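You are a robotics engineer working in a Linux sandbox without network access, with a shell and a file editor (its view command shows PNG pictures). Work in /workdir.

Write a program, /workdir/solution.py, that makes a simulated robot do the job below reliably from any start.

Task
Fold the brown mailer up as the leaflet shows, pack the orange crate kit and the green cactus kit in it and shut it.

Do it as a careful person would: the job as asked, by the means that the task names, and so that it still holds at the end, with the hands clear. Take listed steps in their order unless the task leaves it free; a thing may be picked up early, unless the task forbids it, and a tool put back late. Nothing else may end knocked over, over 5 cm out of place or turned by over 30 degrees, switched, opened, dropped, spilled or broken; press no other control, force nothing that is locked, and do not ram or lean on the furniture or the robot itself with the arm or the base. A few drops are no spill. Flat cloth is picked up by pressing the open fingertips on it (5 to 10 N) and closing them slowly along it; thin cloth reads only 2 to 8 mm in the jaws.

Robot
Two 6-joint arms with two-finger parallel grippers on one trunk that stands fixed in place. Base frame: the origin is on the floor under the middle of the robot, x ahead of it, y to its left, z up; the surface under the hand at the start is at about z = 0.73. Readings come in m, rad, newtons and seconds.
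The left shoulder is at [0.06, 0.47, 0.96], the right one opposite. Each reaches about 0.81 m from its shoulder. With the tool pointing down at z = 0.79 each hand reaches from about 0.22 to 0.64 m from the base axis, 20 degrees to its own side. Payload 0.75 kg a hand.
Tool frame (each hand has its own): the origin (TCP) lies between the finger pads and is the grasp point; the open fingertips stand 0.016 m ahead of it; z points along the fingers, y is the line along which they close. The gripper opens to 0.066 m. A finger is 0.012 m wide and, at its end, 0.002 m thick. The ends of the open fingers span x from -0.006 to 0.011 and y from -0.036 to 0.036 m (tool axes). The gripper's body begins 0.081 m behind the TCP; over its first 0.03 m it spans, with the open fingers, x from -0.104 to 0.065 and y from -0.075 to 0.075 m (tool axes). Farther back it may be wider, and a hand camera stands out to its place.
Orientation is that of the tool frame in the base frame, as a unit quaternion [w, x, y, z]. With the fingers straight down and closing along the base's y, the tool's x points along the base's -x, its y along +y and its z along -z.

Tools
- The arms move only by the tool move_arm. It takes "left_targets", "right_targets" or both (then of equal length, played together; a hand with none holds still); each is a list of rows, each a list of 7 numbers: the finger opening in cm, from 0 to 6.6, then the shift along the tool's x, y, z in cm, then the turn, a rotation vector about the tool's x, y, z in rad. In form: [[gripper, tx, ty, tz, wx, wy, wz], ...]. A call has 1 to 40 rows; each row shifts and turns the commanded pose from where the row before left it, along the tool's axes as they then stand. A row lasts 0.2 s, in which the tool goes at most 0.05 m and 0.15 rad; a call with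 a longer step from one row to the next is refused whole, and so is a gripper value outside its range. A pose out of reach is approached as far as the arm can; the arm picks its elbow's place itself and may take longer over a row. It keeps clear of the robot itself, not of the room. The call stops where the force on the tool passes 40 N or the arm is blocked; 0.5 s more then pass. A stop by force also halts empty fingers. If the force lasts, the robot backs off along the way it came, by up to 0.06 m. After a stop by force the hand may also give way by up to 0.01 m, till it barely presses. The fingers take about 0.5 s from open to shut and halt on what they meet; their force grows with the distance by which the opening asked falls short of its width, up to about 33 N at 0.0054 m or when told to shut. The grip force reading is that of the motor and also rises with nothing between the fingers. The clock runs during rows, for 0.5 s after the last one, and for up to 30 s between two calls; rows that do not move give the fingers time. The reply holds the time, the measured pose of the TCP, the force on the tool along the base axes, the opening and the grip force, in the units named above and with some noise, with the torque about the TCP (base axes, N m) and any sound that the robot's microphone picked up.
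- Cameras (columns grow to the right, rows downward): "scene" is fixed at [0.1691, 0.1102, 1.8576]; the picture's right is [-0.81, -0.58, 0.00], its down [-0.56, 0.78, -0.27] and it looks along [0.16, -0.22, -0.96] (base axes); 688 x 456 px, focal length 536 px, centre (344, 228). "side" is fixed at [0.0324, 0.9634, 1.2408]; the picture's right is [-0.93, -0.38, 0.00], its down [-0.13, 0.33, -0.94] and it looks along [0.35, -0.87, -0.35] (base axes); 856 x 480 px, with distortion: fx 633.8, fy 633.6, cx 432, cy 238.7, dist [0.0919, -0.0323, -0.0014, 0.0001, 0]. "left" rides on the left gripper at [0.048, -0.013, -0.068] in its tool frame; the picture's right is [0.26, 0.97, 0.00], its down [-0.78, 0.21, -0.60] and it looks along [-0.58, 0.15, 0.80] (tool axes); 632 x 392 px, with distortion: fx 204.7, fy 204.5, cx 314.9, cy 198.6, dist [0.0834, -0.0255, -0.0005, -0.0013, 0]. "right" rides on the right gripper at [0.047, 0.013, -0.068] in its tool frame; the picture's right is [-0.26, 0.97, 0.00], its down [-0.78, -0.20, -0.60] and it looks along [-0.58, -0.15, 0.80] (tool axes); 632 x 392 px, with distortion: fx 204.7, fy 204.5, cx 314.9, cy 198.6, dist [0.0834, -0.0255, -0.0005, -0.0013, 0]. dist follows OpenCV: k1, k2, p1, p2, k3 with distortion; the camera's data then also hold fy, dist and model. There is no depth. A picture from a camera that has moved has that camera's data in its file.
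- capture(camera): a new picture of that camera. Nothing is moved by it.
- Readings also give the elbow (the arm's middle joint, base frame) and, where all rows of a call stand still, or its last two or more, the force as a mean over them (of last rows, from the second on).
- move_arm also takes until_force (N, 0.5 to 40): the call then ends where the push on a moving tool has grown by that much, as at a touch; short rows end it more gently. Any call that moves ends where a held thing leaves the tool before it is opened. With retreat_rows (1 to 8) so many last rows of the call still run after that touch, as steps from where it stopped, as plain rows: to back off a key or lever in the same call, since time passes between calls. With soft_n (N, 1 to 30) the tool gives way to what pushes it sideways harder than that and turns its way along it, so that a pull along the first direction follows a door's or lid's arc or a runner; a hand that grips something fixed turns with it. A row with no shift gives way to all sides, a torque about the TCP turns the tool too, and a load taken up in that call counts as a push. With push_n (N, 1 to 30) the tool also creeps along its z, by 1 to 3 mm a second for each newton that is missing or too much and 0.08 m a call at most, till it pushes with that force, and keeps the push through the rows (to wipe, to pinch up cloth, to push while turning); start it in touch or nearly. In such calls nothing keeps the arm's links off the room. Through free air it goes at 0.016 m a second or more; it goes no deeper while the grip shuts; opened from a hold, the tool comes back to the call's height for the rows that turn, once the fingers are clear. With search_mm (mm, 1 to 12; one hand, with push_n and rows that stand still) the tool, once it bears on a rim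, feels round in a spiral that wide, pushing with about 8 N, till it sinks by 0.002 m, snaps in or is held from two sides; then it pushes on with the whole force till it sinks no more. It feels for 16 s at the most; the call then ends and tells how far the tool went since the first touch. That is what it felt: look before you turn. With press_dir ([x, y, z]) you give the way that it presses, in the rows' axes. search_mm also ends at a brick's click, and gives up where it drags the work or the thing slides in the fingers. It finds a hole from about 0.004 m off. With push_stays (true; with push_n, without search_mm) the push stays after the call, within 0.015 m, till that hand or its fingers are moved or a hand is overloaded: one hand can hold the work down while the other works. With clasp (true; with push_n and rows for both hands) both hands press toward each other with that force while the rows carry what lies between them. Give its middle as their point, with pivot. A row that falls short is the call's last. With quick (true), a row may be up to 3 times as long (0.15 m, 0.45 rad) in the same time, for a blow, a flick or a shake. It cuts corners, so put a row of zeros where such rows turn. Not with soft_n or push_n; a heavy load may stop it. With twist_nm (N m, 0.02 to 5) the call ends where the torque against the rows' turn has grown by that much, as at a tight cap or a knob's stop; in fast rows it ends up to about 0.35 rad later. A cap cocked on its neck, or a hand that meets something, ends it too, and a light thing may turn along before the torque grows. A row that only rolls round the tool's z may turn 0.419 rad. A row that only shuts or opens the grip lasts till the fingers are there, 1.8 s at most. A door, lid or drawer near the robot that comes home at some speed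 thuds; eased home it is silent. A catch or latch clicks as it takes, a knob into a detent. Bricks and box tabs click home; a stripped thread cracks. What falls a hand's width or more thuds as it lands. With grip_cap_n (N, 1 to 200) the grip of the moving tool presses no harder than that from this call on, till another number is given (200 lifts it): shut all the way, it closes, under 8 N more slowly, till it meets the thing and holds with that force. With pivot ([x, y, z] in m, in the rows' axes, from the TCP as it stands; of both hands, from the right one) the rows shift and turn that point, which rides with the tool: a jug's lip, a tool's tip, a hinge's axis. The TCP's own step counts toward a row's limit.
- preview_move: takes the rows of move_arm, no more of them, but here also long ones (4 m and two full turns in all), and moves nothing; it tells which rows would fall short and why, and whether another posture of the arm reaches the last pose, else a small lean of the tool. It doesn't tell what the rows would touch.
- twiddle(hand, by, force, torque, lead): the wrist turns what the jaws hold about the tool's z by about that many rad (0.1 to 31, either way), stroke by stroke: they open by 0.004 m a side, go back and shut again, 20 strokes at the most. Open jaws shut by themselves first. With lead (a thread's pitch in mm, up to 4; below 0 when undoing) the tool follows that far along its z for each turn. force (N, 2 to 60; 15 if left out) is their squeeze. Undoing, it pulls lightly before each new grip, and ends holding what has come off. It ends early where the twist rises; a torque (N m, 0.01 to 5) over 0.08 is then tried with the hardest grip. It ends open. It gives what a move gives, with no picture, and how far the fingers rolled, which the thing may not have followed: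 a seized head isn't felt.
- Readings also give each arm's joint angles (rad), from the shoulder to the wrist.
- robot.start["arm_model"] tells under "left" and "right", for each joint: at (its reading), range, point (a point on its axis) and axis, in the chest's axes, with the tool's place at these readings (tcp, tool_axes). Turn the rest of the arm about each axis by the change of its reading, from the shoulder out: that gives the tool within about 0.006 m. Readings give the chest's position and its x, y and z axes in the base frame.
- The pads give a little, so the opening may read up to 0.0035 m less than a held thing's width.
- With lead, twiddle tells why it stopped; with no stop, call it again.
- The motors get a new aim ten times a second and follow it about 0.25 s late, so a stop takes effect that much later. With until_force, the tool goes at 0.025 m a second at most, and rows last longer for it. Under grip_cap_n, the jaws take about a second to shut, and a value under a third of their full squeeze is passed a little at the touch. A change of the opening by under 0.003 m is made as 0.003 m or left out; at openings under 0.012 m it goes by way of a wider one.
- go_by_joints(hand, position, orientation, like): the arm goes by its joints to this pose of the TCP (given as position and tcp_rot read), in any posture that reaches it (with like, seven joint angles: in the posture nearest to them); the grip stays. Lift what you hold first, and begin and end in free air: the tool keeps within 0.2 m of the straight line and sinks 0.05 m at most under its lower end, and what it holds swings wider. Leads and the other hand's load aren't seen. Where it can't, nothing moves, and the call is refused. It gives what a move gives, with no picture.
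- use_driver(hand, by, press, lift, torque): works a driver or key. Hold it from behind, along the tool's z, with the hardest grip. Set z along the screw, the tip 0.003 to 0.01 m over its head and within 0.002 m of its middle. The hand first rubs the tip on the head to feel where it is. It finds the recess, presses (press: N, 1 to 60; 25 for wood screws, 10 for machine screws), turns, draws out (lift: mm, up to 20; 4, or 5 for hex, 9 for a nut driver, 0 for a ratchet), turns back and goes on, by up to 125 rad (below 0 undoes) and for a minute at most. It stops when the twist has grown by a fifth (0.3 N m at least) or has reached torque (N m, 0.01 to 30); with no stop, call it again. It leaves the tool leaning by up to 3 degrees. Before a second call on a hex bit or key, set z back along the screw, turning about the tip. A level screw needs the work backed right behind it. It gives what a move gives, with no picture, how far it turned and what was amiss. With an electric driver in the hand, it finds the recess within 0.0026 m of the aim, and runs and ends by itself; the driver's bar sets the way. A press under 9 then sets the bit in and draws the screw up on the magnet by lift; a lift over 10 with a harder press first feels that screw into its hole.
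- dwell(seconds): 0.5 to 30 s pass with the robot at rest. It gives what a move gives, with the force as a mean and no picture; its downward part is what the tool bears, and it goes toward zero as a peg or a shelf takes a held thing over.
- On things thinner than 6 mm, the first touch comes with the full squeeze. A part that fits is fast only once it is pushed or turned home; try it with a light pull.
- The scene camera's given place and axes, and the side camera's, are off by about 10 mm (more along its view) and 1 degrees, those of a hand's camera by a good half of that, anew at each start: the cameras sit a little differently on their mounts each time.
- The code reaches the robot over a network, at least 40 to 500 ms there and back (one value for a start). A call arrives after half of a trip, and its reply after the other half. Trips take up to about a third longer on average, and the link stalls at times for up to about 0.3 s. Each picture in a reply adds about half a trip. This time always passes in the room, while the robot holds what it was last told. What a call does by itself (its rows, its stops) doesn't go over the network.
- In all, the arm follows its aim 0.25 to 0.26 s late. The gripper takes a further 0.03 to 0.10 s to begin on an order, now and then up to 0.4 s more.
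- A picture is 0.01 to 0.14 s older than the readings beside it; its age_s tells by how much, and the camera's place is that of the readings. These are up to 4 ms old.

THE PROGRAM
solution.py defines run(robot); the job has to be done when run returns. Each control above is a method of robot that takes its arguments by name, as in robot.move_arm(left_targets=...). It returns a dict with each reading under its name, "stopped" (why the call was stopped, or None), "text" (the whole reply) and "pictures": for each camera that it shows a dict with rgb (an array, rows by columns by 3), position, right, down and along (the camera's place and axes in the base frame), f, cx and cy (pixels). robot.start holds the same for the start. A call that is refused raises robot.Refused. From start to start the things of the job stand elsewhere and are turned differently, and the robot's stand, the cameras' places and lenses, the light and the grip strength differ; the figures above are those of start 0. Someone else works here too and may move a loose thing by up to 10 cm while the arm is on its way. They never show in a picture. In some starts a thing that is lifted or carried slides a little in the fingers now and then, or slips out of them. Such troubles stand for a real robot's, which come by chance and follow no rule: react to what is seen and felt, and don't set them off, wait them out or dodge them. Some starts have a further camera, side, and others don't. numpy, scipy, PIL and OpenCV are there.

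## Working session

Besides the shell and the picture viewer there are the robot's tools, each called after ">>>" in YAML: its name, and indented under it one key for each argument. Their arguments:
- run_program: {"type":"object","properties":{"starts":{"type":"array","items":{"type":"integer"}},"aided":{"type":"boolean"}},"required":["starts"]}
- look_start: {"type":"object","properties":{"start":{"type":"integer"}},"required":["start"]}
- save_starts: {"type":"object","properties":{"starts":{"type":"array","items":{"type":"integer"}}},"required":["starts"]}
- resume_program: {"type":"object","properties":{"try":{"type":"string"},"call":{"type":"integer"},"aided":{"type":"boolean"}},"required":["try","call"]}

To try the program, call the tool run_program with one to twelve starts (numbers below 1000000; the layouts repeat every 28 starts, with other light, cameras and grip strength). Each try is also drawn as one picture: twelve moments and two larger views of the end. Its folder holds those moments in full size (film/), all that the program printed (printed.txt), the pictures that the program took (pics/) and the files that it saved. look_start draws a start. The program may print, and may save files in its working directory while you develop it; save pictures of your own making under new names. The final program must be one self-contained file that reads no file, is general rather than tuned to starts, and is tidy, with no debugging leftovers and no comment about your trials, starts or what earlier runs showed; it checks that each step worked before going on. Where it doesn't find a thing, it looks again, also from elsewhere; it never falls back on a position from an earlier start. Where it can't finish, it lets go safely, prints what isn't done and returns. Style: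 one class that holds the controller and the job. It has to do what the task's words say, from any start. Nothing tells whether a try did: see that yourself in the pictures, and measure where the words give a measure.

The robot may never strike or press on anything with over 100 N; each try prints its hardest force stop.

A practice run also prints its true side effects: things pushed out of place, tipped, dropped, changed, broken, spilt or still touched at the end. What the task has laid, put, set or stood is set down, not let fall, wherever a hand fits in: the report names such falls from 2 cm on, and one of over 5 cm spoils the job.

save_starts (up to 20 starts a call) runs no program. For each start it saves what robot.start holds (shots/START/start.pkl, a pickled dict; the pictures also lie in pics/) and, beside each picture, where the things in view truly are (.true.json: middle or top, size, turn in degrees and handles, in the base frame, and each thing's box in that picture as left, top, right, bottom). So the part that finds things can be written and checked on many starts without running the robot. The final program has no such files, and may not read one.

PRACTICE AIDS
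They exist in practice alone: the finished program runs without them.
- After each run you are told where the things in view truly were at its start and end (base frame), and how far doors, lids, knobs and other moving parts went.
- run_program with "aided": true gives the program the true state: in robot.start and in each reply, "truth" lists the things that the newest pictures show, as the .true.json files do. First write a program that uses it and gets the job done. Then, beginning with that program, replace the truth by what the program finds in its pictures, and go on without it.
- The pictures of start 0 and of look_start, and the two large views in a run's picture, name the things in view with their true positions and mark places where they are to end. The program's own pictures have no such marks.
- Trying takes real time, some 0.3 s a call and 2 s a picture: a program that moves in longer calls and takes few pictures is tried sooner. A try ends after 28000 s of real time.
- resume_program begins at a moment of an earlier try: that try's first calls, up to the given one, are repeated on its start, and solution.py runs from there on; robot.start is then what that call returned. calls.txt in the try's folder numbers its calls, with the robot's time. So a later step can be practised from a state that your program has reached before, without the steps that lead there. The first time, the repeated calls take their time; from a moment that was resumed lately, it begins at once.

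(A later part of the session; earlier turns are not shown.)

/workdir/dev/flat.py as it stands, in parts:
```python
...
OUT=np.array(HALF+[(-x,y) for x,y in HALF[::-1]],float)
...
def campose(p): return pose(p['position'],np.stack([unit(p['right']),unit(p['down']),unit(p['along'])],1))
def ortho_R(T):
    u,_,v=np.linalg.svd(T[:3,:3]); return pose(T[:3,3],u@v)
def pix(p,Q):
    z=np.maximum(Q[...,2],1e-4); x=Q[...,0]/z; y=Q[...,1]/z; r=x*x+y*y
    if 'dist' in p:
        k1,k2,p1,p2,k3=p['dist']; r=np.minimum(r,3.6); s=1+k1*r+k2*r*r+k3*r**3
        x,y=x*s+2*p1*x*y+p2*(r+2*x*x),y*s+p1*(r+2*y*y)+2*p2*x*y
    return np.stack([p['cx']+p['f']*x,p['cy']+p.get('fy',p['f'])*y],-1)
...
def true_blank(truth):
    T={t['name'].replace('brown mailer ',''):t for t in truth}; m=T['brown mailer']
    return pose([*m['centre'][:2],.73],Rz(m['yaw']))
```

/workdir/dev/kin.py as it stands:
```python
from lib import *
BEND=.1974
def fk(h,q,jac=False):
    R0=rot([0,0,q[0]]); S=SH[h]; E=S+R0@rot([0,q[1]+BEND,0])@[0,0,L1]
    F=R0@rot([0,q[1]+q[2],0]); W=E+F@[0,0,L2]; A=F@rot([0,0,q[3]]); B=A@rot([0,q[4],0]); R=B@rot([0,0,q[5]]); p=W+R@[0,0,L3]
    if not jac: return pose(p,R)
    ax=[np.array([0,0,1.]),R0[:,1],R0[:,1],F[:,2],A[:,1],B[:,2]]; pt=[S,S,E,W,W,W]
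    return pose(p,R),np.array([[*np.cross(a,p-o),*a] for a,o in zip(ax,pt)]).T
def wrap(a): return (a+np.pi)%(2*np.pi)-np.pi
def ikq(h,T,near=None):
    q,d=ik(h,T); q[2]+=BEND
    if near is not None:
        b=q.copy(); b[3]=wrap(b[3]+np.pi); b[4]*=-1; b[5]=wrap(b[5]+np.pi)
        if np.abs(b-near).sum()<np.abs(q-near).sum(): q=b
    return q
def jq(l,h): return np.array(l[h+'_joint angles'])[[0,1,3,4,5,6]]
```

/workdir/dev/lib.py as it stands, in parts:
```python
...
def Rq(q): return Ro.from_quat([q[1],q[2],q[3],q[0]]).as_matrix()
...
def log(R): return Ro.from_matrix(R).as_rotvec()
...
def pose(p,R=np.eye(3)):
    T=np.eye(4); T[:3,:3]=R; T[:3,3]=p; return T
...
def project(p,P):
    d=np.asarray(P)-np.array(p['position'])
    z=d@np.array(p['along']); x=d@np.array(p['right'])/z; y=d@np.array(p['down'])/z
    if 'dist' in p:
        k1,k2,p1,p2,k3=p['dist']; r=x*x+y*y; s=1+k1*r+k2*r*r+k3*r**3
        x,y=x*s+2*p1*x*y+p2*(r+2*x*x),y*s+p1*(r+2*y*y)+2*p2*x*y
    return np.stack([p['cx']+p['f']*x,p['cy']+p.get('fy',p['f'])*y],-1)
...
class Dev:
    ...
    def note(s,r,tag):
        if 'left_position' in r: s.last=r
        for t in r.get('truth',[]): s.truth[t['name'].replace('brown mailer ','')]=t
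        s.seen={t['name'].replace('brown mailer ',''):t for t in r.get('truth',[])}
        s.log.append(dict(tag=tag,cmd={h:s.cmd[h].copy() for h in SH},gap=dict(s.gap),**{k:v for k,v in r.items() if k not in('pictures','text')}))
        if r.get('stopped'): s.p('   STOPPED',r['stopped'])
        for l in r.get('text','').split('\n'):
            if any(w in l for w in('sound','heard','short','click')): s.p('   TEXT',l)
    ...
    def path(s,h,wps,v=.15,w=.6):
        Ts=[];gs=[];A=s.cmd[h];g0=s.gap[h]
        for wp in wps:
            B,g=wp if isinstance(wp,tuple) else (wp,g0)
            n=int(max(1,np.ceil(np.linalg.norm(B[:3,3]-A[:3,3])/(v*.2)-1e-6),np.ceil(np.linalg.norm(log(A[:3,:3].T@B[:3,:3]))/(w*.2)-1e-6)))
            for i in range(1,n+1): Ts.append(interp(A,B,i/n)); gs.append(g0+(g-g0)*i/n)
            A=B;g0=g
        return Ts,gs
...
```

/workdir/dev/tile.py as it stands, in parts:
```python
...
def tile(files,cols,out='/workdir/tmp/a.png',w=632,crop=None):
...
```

View /workdir/tmp/a.png

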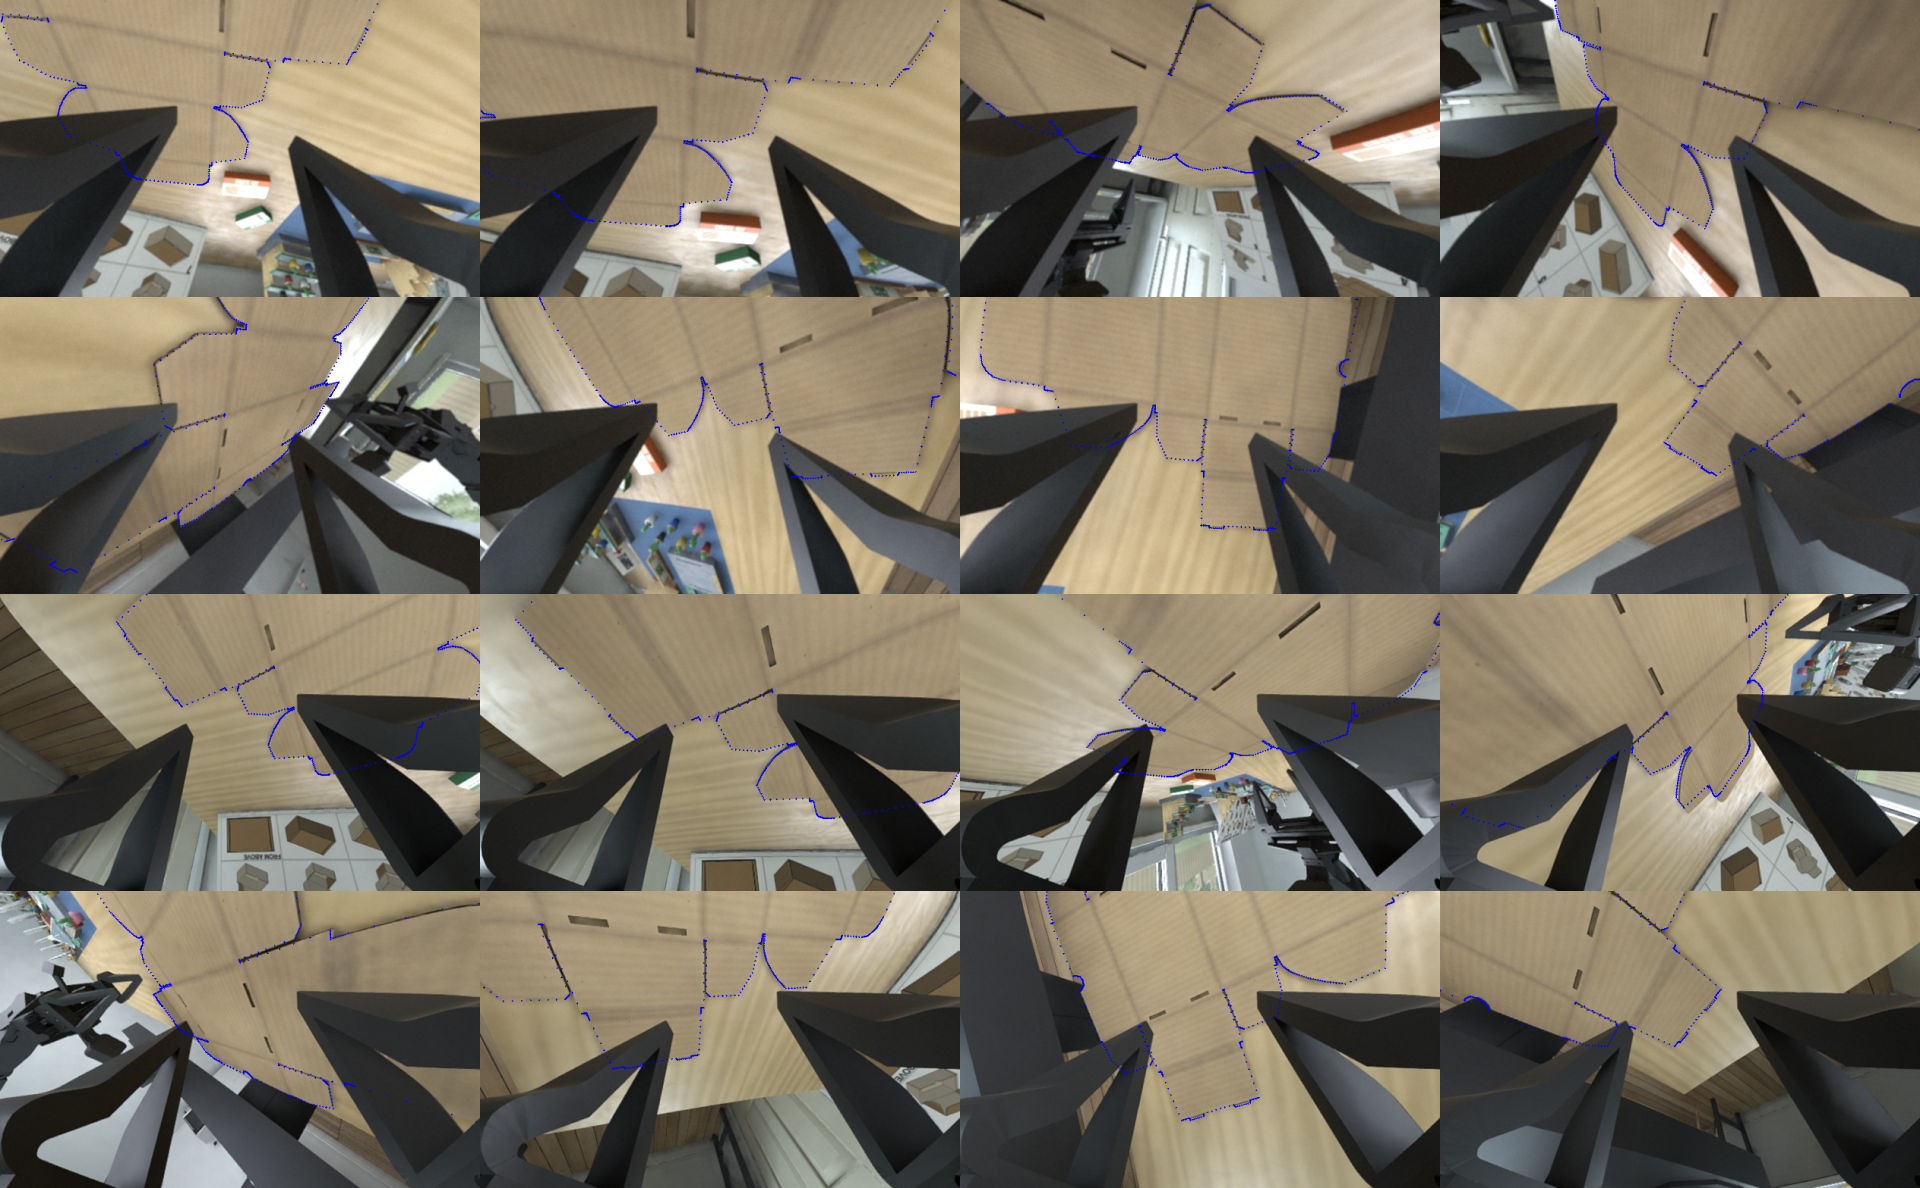

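```bash
cd /workdir; cat > tmp/f2.py <<'E'
import sys; sys.path.insert(0,'dev')
from flat import *
from scipy.optimize import least_squares
L,P=pickle.load(open('runs/009_start62/log.pkl','rb')); out=pickle.load(open('tmp/cal62.pkl','rb'))
M=true_blank(L[0]['truth'])
def grav(h,q):
    T,J=fk(h,q,True); # hand mass at wrist+0.08, forearm
    R0=rot([0,0,q[0]]); S=SH[h]; E=S+R0@rot([0,q[1]+BEND,0])@[0,0,L1]; W=T[:3,3]-L3*T[:3,2]
    ms=[(.8,(S+E)/2,2),(.9,(E+W)/2,3),(.9,(T@[-.01,0,-.125,1])[:3],6)]; pt=[S,S,E,W,W,W]; tau=np.zeros(6)
    for m,c,n in ms:
        for j in range(n): tau[j]+=J[3:,j]@np.cross(c-pt[j],[0,0,-9.81*m])
    return tau
for h in SH:
    ks=[k for k in sorted(P) if k.endswith(h)]
    Q=[ikq(h,P[k]['meas'][h]) for k in ks]; G=[grav(h,q) for q in Q]
    if h=='right':
        for q,g in zip(Q,G): print(np.round(q,2),np.round(g,2))
    for mode in('cam','off','off+flex','off+sign','off+flex+sign'):
        def res(x,raw=False):
            r=[]
            for k,q,g in zip(ks,Q,G):
                p=P[k]; T=p['meas'][h]; X=inv(T)@ortho_R(campose(p)); dq=x[6:12]*('off' in mode)+x[12:18]*g*('flex' in mode)+x[18:24]*np.tanh(g/.05)*('sign' in mode)
                Tt=fk(h,q+dq)@pose(x[:3],rot(x[3:6])); Ct=out[k][0]; D=inv(Tt)@Ct@inv(X)
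                r.append(np.r_[D[:3,3]/.001,log(D[:3,:3])/.004])
            if raw: return np.array(r)
            return np.r_[np.ravel(r),x[:3]/.006,x[3:6]/.02,x[6:12]/.03,x[12:18]/.02,x[18:]/.02]
        s=least_squares(res,np.zeros(24)); r=res(s.x,True)
        print(h,mode,'rms mm',np.round(np.sqrt((r[:,:3]**2).mean(0)),1),'deg',np.round(np.sqrt((r[:,3:]**2).mean(0))*.229,2)); print('   ',np.round(s.x*1000,1))
    print(np.round(r,1))
E
python3 tmp/f2.py
```

```text
left cam rms mm [2.5 3.  0.7] deg [1.06 1.06 0.12]
    [ -0.3   1.    5.9  -0.   -5.3 -24.3   0.    0.    0.    0.    0.    0.    0.    0.    0.    0.    0.    0.    0.    0.    0.    0.    0.    0. ]
left off rms mm [0.9 0.4 0.3] deg [0.14 0.44 0.16]
    [ -1.9   2.1   7.6  -9.1  -7.   -8.   -7.6 -10.4  10.4  -6.8 -27.6 -18.    0.    0.    0.    0.    0.    0.    0.    0.    0.    0.    0.    0. ]
left off+flex rms mm [0.9 0.4 0.4] deg [0.16 0.42 0.15]
    [ -2.    2.1   7.5  -8.9  -7.1  -8.3  -7.8 -12.3   6.9  -6.6 -27.6 -18.7   0.    0.3   1.1  10.7   2.2  -1.3   0.    0.    0.    0.    0.    0. ]
left off+sign rms mm [1.  0.4 0.3] deg [0.18 0.39 0.14]
    [ -2.    2.2   8.   -9.2  -7.7  -8.3  -7.5  -8.    7.2  -6.4 -27.  -18.7   0.   -0.    0.   -0.    0.    0.   -0.   -3.5   3.2   2.7   1.8  -0.9]
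left off+flex+sign rms mm [1.1 0.5 0.3] deg [0.15 0.37 0.14]
    [ -2.1   2.1   7.7  -9.1  -7.8  -8.4  -7.7  -8.6   5.6  -6.1 -28.  -18.8   0.    0.2   0.8  -8.2 -10.    1.   -0.   -3.8   2.5   3.7   3.3  -0.8]
[[-0.8 -0.2 -0.2 -0.1  1.1  0.2]
 [-0.5  0.1 -0.   0.3  1.2 -0.6]
 [-0.2 -0.4  0.  -0.9  0.3 -0.1]
 [-0.1  0.3 -0.2  0.7  0.1 -0.8]
 [ 0.6 -0.9 -0.3 -1.2 -0.2 -0.2]
 [ 0.5  0.   0.4  0.5 -1.   1.1]
 [ 2.1  0.9  0.7  0.5 -3.6  0.7]
 [-1.7  0.2 -0.3  0.1  2.  -0.4]]
[0.88 0.5  1.49 0.01 1.15 0.88] [0.   7.93 3.7  0.06 0.06 0.  ]
[0.87 0.63 1.56 0.01 0.93 0.87] [0.   8.16 3.29 0.05 0.06 0.  ]
[ 0.78  0.44  2.02  0.81  0.31 -1.17] [ 0.    6.8   2.89 -0.11  0.15  0.  ]
[ 0.61  0.53  2.03  1.51  0.63 -0.72] [ 0.    6.92  2.53 -0.18 -0.26  0.06]
[0.61 0.55 2.04 1.52 0.63 2.41] [ 0.    6.74  2.25 -0.23 -0.36 -0.06]
[ 0.93  0.38  1.87 -0.23  0.59  2.16] [0.   6.86 3.27 0.13 0.14 0.03]
[0.67 0.37 1.98 0.95 0.6  1.48] [ 0.    6.56  3.01 -0.17 -0.03 -0.  ]
[0.81 0.43 1.7  0.   1.   2.91] [ 0.    7.15  3.28  0.01 -0.08 -0.  ]
right cam rms mm [6.4 4.2 1.6] deg [1.38 1.02 0.81]
    [ -1.5  -3.   -0.1   3.  -14.9  37.2   0.    0.    0.    0.    0.    0.    0.    0.    0.    0.    0.    0.    0.    0.    0.    0.    0.    0. ]
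right off rms mm [2.3 1.4 1.4] deg [0.5  1.2  0.62]
    [ -1.2  -1.6   4.2   1.2  -5.9  21.9   9.5 -18.6  13.1 -34.   10.7  49.3   0.    0.    0.    0.    0.    0.    0.    0.    0.    0.    0.    0. ]
right off+flex rms mm [2.8 1.4 1.6] deg [0.43 1.06 0.54]
    [ -1.6  -1.7   4.7   1.3  -6.7  23.1  11.3 -31.4  12.8 -36.   12.7  52.    0.    1.5  -0.1   1.5  39.  -44.2   0.    0.    0.    0.    0.    0. ]
right off+sign rms mm [3.1 1.6 1.5] deg [0.44 0.98 0.34]
    [ -1.9  -1.6   5.1   1.5  -8.   23.3  11.  -14.8   8.9 -35.2  11.5  52.5   0.   -0.    0.    0.    0.    0.   -0.   -6.6   4.    2.4   9.4 -17.8]
right off+flex+sign rms mm [3.1 1.6 1.6] deg [0.43 0.97 0.34]
    [ -1.9  -1.6   5.1   1.4  -8.1  23.5  11.2 -21.7   9.7 -35.6  11.8  52.9   0.    1.4  -0.4  -1.6   8.8  -1.7  -0.   -9.7   4.3   2.8   8.  -17.8]
[[-3.2  2.8 -0.8  2.   3.5  0.9]
 [-2.3  1.5  0.2  1.1  3.   0.3]
 [-0.2 -1.8  1.3  1.6  3.5  1.5]
 [ 6.5  0.5 -3.4 -1.  -9.2 -2.6]
 [ 0.1 -0.4  0.6  1.  -0.2 -2.3]
 [ 3.1  0.1  2.2 -1.2 -4.5  0.1]
 [-1.2 -0.5  0.7  0.7  2.1  1. ]
 [-2.9 -2.4 -0.5 -4.2  1.7  1.2]]
```

```bash
cd /workdir; cat > tmp/j3.py <<'E'
import sys,glob; sys.path.insert(0,'/workdir/dev')
from kin import *
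import cv2
rows=[]
for run in ['009_start62']:
  L,P=pickle.load(open(f'runs/{run}/log.pkl','rb'))
  for h in ['right','left']:
    prev=None
    for l in L:
        if h+'_position' not in l: continue
        M=pose(l[h+'_position'],Rq(l[h+'_tcp_rot'])); q=ikq(h,M); b=ikq(h,l['cmd'][h],q)
        if prev is None: prev=b
        f=lambda v:' '.join(f'{x:4.0f}' for x in v)
        if l['tag']=='move': print('dc',f(np.clip(wrap(b-prev)*1000,-999,999)),'| e',f(wrap(q-b)*1000),'|',f(q[3:]*57.3),'|',f((M-l['cmd'][h])[:3,3]*1000))
        prev=b
    print()
E
python3 tmp/j3.py; python3 -c "
import pickle
L,P=pickle.load(open('/workdir/runs/009_start62/log.pkl','rb'))
print([ (l['right_tcp_rot'],l['right_position']) for l in L[1:4] if 'right_position' in l])"
```

```text
dc -219   11  285    0 -319 -211 | e    5   -9  -13    4   12    6 |    0   66   50 |   -1    4    8
dc  -27   40 -113    0   73  -27 | e    7   -6    2    6    4    5 |    0   69   49 |   -4    2    3
dc  -44   21  -14    0   -7  -44 | e    3  -10   10    8    4    2 |    0   69   46 |   -4   -0    2
dc  -22   30  -13    0  -17  -22 | e    4  -10   11    9    2    1 |    1   68   45 |   -5    1    2
dc   93   47  199    0 -246   93 | e   -1  -14   -1    8    4  -11 |    0   54   49 |    1    2    7
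dc  -13   -5  -11    0   16  -13 | e    7   -6   10    7    1    3 |    0   55   49 |   -6    1    0
dc   -1   15  -13    0   -2   -1 | e    5   -8    7    9    2    0 |    1   55   49 |   -4    1    2
dc   16   36  -22    0  -13   16 | e   -6   -6    2    9    8  -11 |    1   54   50 |    0   -2    3
dc  -97 -265  508  802 -635 -999 | e    6   11   -7    7    6    1 |   46   18  -67 |   -2    3   -3
dc   18  -40  -39 -166   52  190 | e   -3   14    9   18   -1  -14 |   37   20  -57 |   -3   -4   -8
dc   -3   -9   28   34  -13  -38 | e    1   16   -6   22    0  -12 |   40   20  -59 |   -0    2   -5
dc   -7   27   11   79  -26  -89 | e    6  -10   -3   26    2  -18 |   44   18  -64 |   -1    5    6
dc -184  138   14  754  309  391 | e   10  -11   -5    9    1   -9 |   87   36  -42 |    0    6    7
dc  -35   -4  -68 -122   29  116 | e    7   -8   10   15    1   -9 |   80   37  -35 |   -4    2    2
dc  -48   36  -71  -73   36   44 | e    9   -9   13   23    1  -17 |   76   40  -33 |   -5    3    3
dc   -3    1   17   19   -3  -28 | e    9   -8   -3   14    5   -5 |   77   40  -34 |   -1    6    6
dc   92  -38  135  191  -66  999 | e    2   16   -7    6    4   -6 |   87   36  138 |   -1    1   -5
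dc   -5  -26   24   -7    3    3 | e    6   19  -11    8    5   -5 |   87   36  138 |   -1    4   -5
dc  -11   14  -28  -28    7   22 | e    8    4    4    2    6    1 |   85   36  140 |   -5    2   -2
dc  -67    1   13  -33   34  -29 | e   10    2   -5   22   -0   -6 |   84   38  138 |   -0    5    1
dc  410 -158 -188 -999  -68 -244 | e   -6   13   -5   18   -1   -4 |  -13   34  124 |    1   -0   -5
dc   11  -80   83   -7   -1   17 | e   -4   14   -7   10   -3   -8 |  -14   34  125 |    1    1   -4
dc   58    2   22  -38  -11   90 | e   -2   12   -7    7    1   -6 |  -16   34  130 |    1    1   -3
dc   14   -2   15  -12   -9   25 | e   -3   10   -7    8    2   -8 |  -17   33  131 |    1    0   -3
dc -355   94  -23  999   23 -803 | e    4  -12   15   17   -2  -10 |   54   34   85 |   -4    0    2
dc   -5   14  -33  -22   14   23 | e    3   -8   11   22    2  -25 |   53   35   86 |   -4    1    2
dc   19    2    3    7  -14    8 | e   -6  -10    5   12    2  -19 |   53   34   86 |    1   -1    4
dc  -16   24   12   43  -12  -65 | e    7  -11    1   16    3   -9 |   56   34   83 |   -2    4    6
dc  155   22 -262 -959  424  999 | e   -3  -14   16    7  -10   -0 |    0   57  167 |   -1   -2    2
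dc  -13   -3  -14    0   17  -13 | e    8  -10   13    4   -4   11 |    0   59  167 |   -5    1    1
dc   37    1   34    0  -35   37 | e   -0   -7   -6    2   -1    3 |    0   57  168 |    2    2    4
dc   -0   18  -19    0    1   -0 | e   -1  -12   13    5   -3    1 |    0   57  168 |   -2   -2    2

dc -136  334  157   -3 -515 -138 | e    3  -11  -13    2   12    4 |    0   64  -48 |    4   -1    9
dc   41   16  -72    0   55   41 | e   -9   -6    3    6    3  -11 |    0   66  -47 |   -3   -1    2
dc   10   75 -107    0   32   10 | e   -7   -3    1    5    3   -8 |    0   68  -46 |   -2   -1    1
dc   10   50  -49    0   -1   10 | e   -6   -1    0    5    5   -5 |    0   68  -45 |   -2   -1    1
dc  -61    2  286    0 -288  -61 | e   -1   -5  -20    6   12   -1 |    0   52  -48 |    4   -4    7
dc    6    4  -30    0   26    6 | e   -8   -3   -0    7    4   -8 |    0   53  -49 |   -2   -2    2
dc    6    8   -0    0   -8    6 | e   -8   -5   -0    7    3  -12 |    0   53  -48 |   -2   -2    2
dc    8    3   45    0  -47    8 | e   -8   -6  -11    6    2  -12 |    0   50  -48 |    2   -5    5
dc   86 -224  426 -889 -566  999 | e   -3   14  -10   -8   -1    9 |  -51   17   75 |    0   -3   -3
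dc   22  -74   18  112   49 -101 | e   -7   13   -5  -17   -6   23 |  -46   20   70 |   -1   -3   -3
dc  -19    8   -3   -0  -12  -15 | e    5    5   -3   -9   -1   14 |  -45   19   68 |    2    1   -1
dc   -5   38   -6  -67  -25   66 | e    7   -9    2    3    5   -2 |  -48   18   71 |    2    2    3
dc  185  154   -7 -656  331 -482 | e  -12  -12   -7    0   -7    7 |  -86   37   44 |    1   -6    6
dc   26   -2  -76  119   24 -123 | e  -10   -5    7   -4   -1    6 |  -79   38   37 |   -4   -2    1
dc   14   52 -105   72   20  -79 | e  -10   -3    0   -3   -1    2 |  -75   40   32 |   -3   -4    2
dc  -10    7    4  -19   -9   14 | e   -1   -7   -4    7    2  -13 |  -76   39   32 |    1   -1    4
dc  -36  -62  190 -188  -39 -999 | e    1   13  -13    6   -2   -2 |  -86   37 -136 |    3   -1   -3
dc  -16  -17    3    6   -8  -24 | e    1   13  -11    0    2    1 |  -86   37 -137 |    2   -1   -3
dc   13   14  -26   27    8  -20 | e  -10   -1    5    0   -3    2 |  -85   37 -138 |   -5   -2   -1
dc  -36   45  -87   29  -15  -72 | e    3   -6    3    4    1   -0 |  -83   36 -142 |    0    1    2
dc -304 -231  -46  999  -65  350 | e    4   19  -15   -1    8  -10 |   14   33 -123 |    3   -0   -4
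dc  -58  -18  -19   16   47  -62 | e   -0   17    5   10    4   -6 |   15   35 -126 |   -1    4   -9
dc  -32  -36   83   34  -39  -65 | e   -0   15   -7   15    4  -11 |   17   33 -130 |    2    0   -4
dc  -14   -3   16   13  -10  -26 | e    1   14  -10   14    4   -9 |   18   32 -132 |    3   -1   -3
dc  386   83   -1 -999   47  856 | e   -7   -8   -9    4   -4   -6 |  -54   35  -82 |    2   -4    6
dc   18    5  -18   17   18   -5 | e   -8   -7    9   -6   -6    1 |  -54   36  -82 |   -3   -2    1
dc    4  -14   31  -19   -8   27 | e   -9    7   -6   -7   -3    4 |  -55   35  -81 |   -1   -4   -1
dc   -9   43  -18  -31  -19   30 | e   -1  -10   10   -1   -4   -3 |  -57   34  -79 |   -2    1    1
dc -176   17 -258  986  382 -999 | e    3   -6    9    1   -7   -2 |    0   56 -165 |    0    2    0
dc    5    7  -32    0   25    5 | e   -1   -5    5    1   -2   -6 |    0   58 -165 |   -1    0    1
dc  -14  -27   82    0  -55  -14 | e    5   18  -13    3    1    5 |    0   55 -165 |    3    0   -4
dc   11    6    4    0  -10   11 | e   -7   11  -14    2    3   -4 |    0   54 -165 |    1   -4   -1

[([0.002, 0.001, 1.0, 0.005], [0.3613, -0.1059, 0.874]), ([0.001, 0.001, 1.0, 0.005], [0.3612, -0.106, 0.8736])]
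```

```bash
cd /workdir; cat > tmp/f3.py <<'E'
import sys; sys.path.insert(0,'dev')
from flat import *
from tile import tile
L,P=pickle.load(open('runs/009_start62/log.pkl','rb'))
ims=[]
for h,k,x in(('left','10_left',[-1.9,2.1,7.6,-9.1,-7.,-8.]),('right','11_right',[-1.2,-1.6,4.2,1.2,-5.9,21.9])):
    p=P[k]; T=p['meas'][h]; X=inv(T)@ortho_R(campose(p)); x=np.array(x)/1000; print(h,np.round(X,4))
    for s in(-1,1):
        pts=np.array([[a,s*b,16] for a in(-6,-3,0,7,11) for b in(33,35)])/1000
        c=pix(p,(inv(X)@np.array([.002,s*.033,.016,1]))[:3]).astype(int); k_=10
        im=cv2.resize(p['rgb'][c[1]-25:c[1]+35,c[0]-30:c[0]+30,::-1],None,fx=k_,fy=k_,interpolation=cv2.INTER_CUBIC)
        for XX,col in((X,(0,0,255)),(pose(x[:3],rot(x[3:]))@X,(0,255,0))):
            I=inv(XX); u=pix(p,pts@I[:3,:3].T+I[:3,3])
            for v in u: cv2.circle(im,tuple(((v-[c[0]-30,c[1]-25])*k_).astype(int)),3,col,-1)
        ims.append(im)
tile(ims,4,w=450)
E
python3 tmp/f3.py
```

```text
left [[ 0.2556 -0.7747 -0.5784  0.0478]
 [ 0.9668  0.2048  0.1529 -0.0122]
 [ 0.     -0.5983  0.8013 -0.0681]
 [ 0.      0.      0.      1.    ]]
right [[-0.2563 -0.7756 -0.5769  0.0476]
 [ 0.9666 -0.2059 -0.1526  0.0128]
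 [-0.0004 -0.5967  0.8025 -0.0679]
 [ 0.      0.      0.      1.    ]]
```

View /workdir/tmp/a.png

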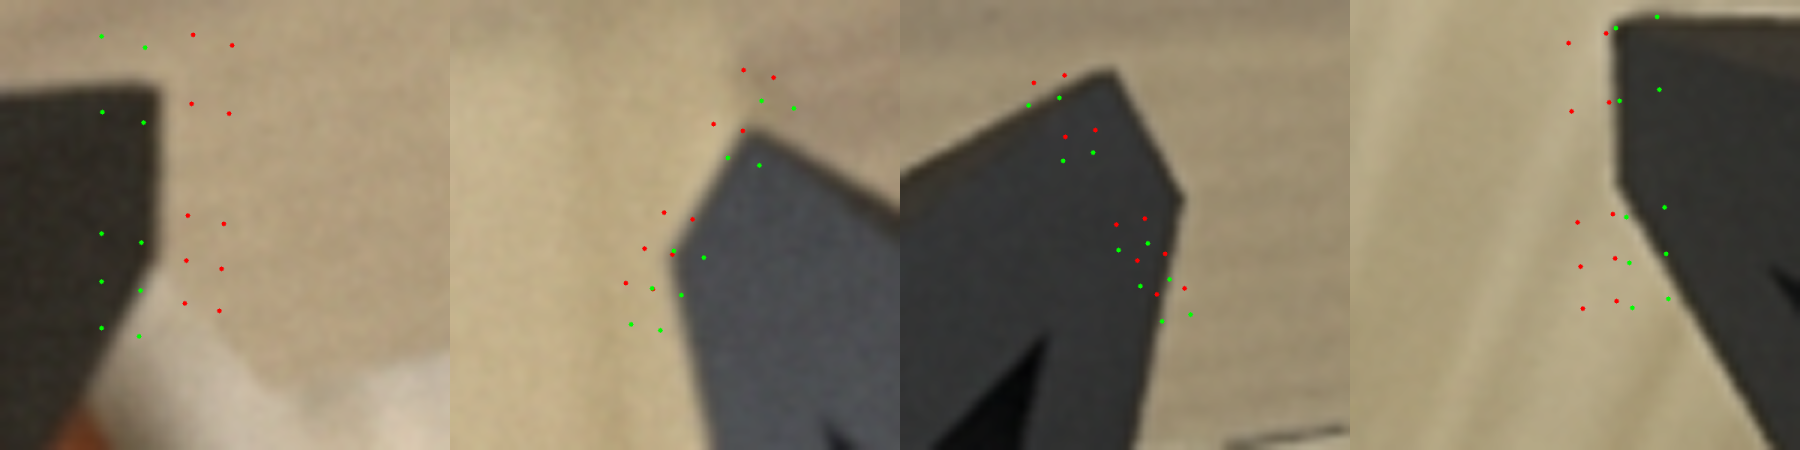

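```bash
cd /workdir; cat > tmp/lay.py <<'E'
import sys,json,glob; sys.path.insert(0,'dev')
from flat import *
from tile import tile
ims=[]
S=400
def px(P): P=np.atleast_2d(P); return np.c_[(0.5-P[:,1])*S*.8,(0.75-P[:,0])*S*.8].astype(np.int32)
names={}
for n in range(28):
    s=pickle.load(open(f'shots/{n}/start.pkl','rb')); p=s['pictures']['scene']
    X,Y=np.meshgrid(.75-np.arange(200)/320,.5-np.arange(336)/320,indexing='ij')
    uv=project(p,np.dstack([X,Y,X*0+.73])).astype(np.float32); im=cv2.remap(p['rgb'][:,:,::-1],uv[...,0],uv[...,1],1)
    th={}
    for f in glob.glob(f'shots/{n}/pics/*.true.json'):
        for t in json.load(open(f))['things']: th[t['name']]=t; names[t['name']]=1
    m=th['brown mailer']; M=pose([*m['centre'][:2],0],Rz(m['yaw']))
    cv2.polylines(im,[px(np.c_[OUT/1000,OUT[:,0]*0]@M[:3,:3].T+M[:3,3])],1,(255,0,0))
    M=pose([.37,-.06,0],Rz(-90)); cv2.polylines(im,[px(np.c_[OUT/1000,OUT[:,0]*0]@M[:3,:3].T+M[:3,3])],1,(0,0,255))
    cv2.putText(im,str(n),(3,14),0,.5,(0,255,255),2); ims.append(im)
    print(n,m['centre'][:2],m['yaw'],[(th[k]['centre'][:2],th[k]['yaw']) for k in('orange crate kit','green cactus kit') if k in th])
tile(ims,5,w=380)
print([k for k in names if 'mailer' not in k])
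E
python3 tmp/lay.py
```

```text
0 [0.333, -0.262] -72.0 [([0.326, 0.1], 3.0), ([0.512, -0.007], -73.0)]
1 [0.398, -0.201] -36.0 [([0.574, 0.127], 65.0), ([0.332, 0.078], 34.0)]
2 [0.281, -0.129] -99.0 [([0.437, 0.089], -139.0), ([0.575, 0.108], -94.0)]
3 [0.319, -0.123] -95.0 [([0.583, 0.101], -137.0), ([0.458, 0.105], 73.0)]
4 [0.3, -0.251] -121.0 [([0.47, 0.141], -37.0), ([0.46, 0.008], 84.0)]
5 [0.316, -0.049] -127.0 [([0.605, 0.172], -48.0), ([0.594, 0.057], -159.0)]
6 [0.299, 0.006] -82.0 [([0.54, 0.188], 99.0), ([0.645, 0.242], -36.0)]
7 [0.302, -0.139] -97.0 [([0.367, 0.167], -19.0), ([0.649, 0.199], -144.0)]
8 [0.309, -0.123] -101.0 [([0.581, 0.101], -174.0), ([0.468, 0.193], -155.0)]
9 [0.367, -0.152] -125.0 [([0.65, 0.11], 100.0), ([0.534, 0.092], -5.0)]
10 [0.407, 0.025] 167.0 [([0.638, 0.202], -45.0), ([0.456, 0.216], 117.0)]
11 [0.493, -0.171] 138.0 [([0.341, 0.092], 165.0), ([0.568, 0.124], -72.0)]
12 [0.329, -0.184] -94.0 [([0.557, 0.004], -79.0), ([0.549, 0.121], -7.0)]
13 [0.377, -0.148] 179.0 [([0.529, 0.063], -59.0), ([0.393, 0.061], 162.0)]
14 [0.399, -0.195] -116.0 [([0.599, 0.053], 100.0), ([0.348, 0.043], -19.0)]
15 [0.391, -0.126] -112.0 [([0.605, 0.122], -85.0), ([0.326, 0.119], -77.0)]
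16 [0.319, -0.103] -125.0 [([0.556, 0.156], 56.0), ([0.425, 0.191], 96.0)]
17 [0.368, -0.149] -28.0 [([0.554, 0.209], 18.0), ([0.392, 0.241], -148.0)]
18 [0.334, 0.016] -131.0 [([0.552, 0.212], 114.0), ([0.381, 0.286], 56.0)]
19 [0.324, -0.125] -107.0 [([0.526, 0.136], -80.0), ([0.385, 0.241], 23.0)]
20 [0.323, -0.122] -87.0 [([0.6, 0.092], -51.0), ([0.432, 0.197], 3.0)]
21 [0.297, -0.045] -93.0 [([0.491, 0.193], -96.0), ([0.346, 0.296], -103.0)]
22 [0.329, -0.164] -63.0 [([0.497, 0.169], -60.0), ([0.367, 0.048], 153.0)]
23 [0.284, 0.051] -89.0 [([0.556, 0.283], -110.0), ([0.416, 0.288], -147.0)]
24 [0.455, -0.21] -117.0 [([0.634, 0.146], -174.0), ([0.446, 0.165], 46.0)]
25 [0.465, -0.191] -171.0 [([0.478, -0.007], -159.0), ([0.354, 0.02], 172.0)]
26 [0.28, -0.227] -121.0 [([0.462, 0.102], -65.0), ([0.297, 0.047], -108.0)]
27 [0.362, -0.246] -117.0 [([0.587, -0.128], 75.0), ([0.29, 0.063], -75.0)]
['orange crate kit', 'green cactus kit', 'plant shelf board', 'bare slate base', 'pink-potted cactus', 'blue-potted cactus', 'red-potted cactus', 'yellow-potted cactus', 'white-potted cactus', 'black-potted cactus']
```

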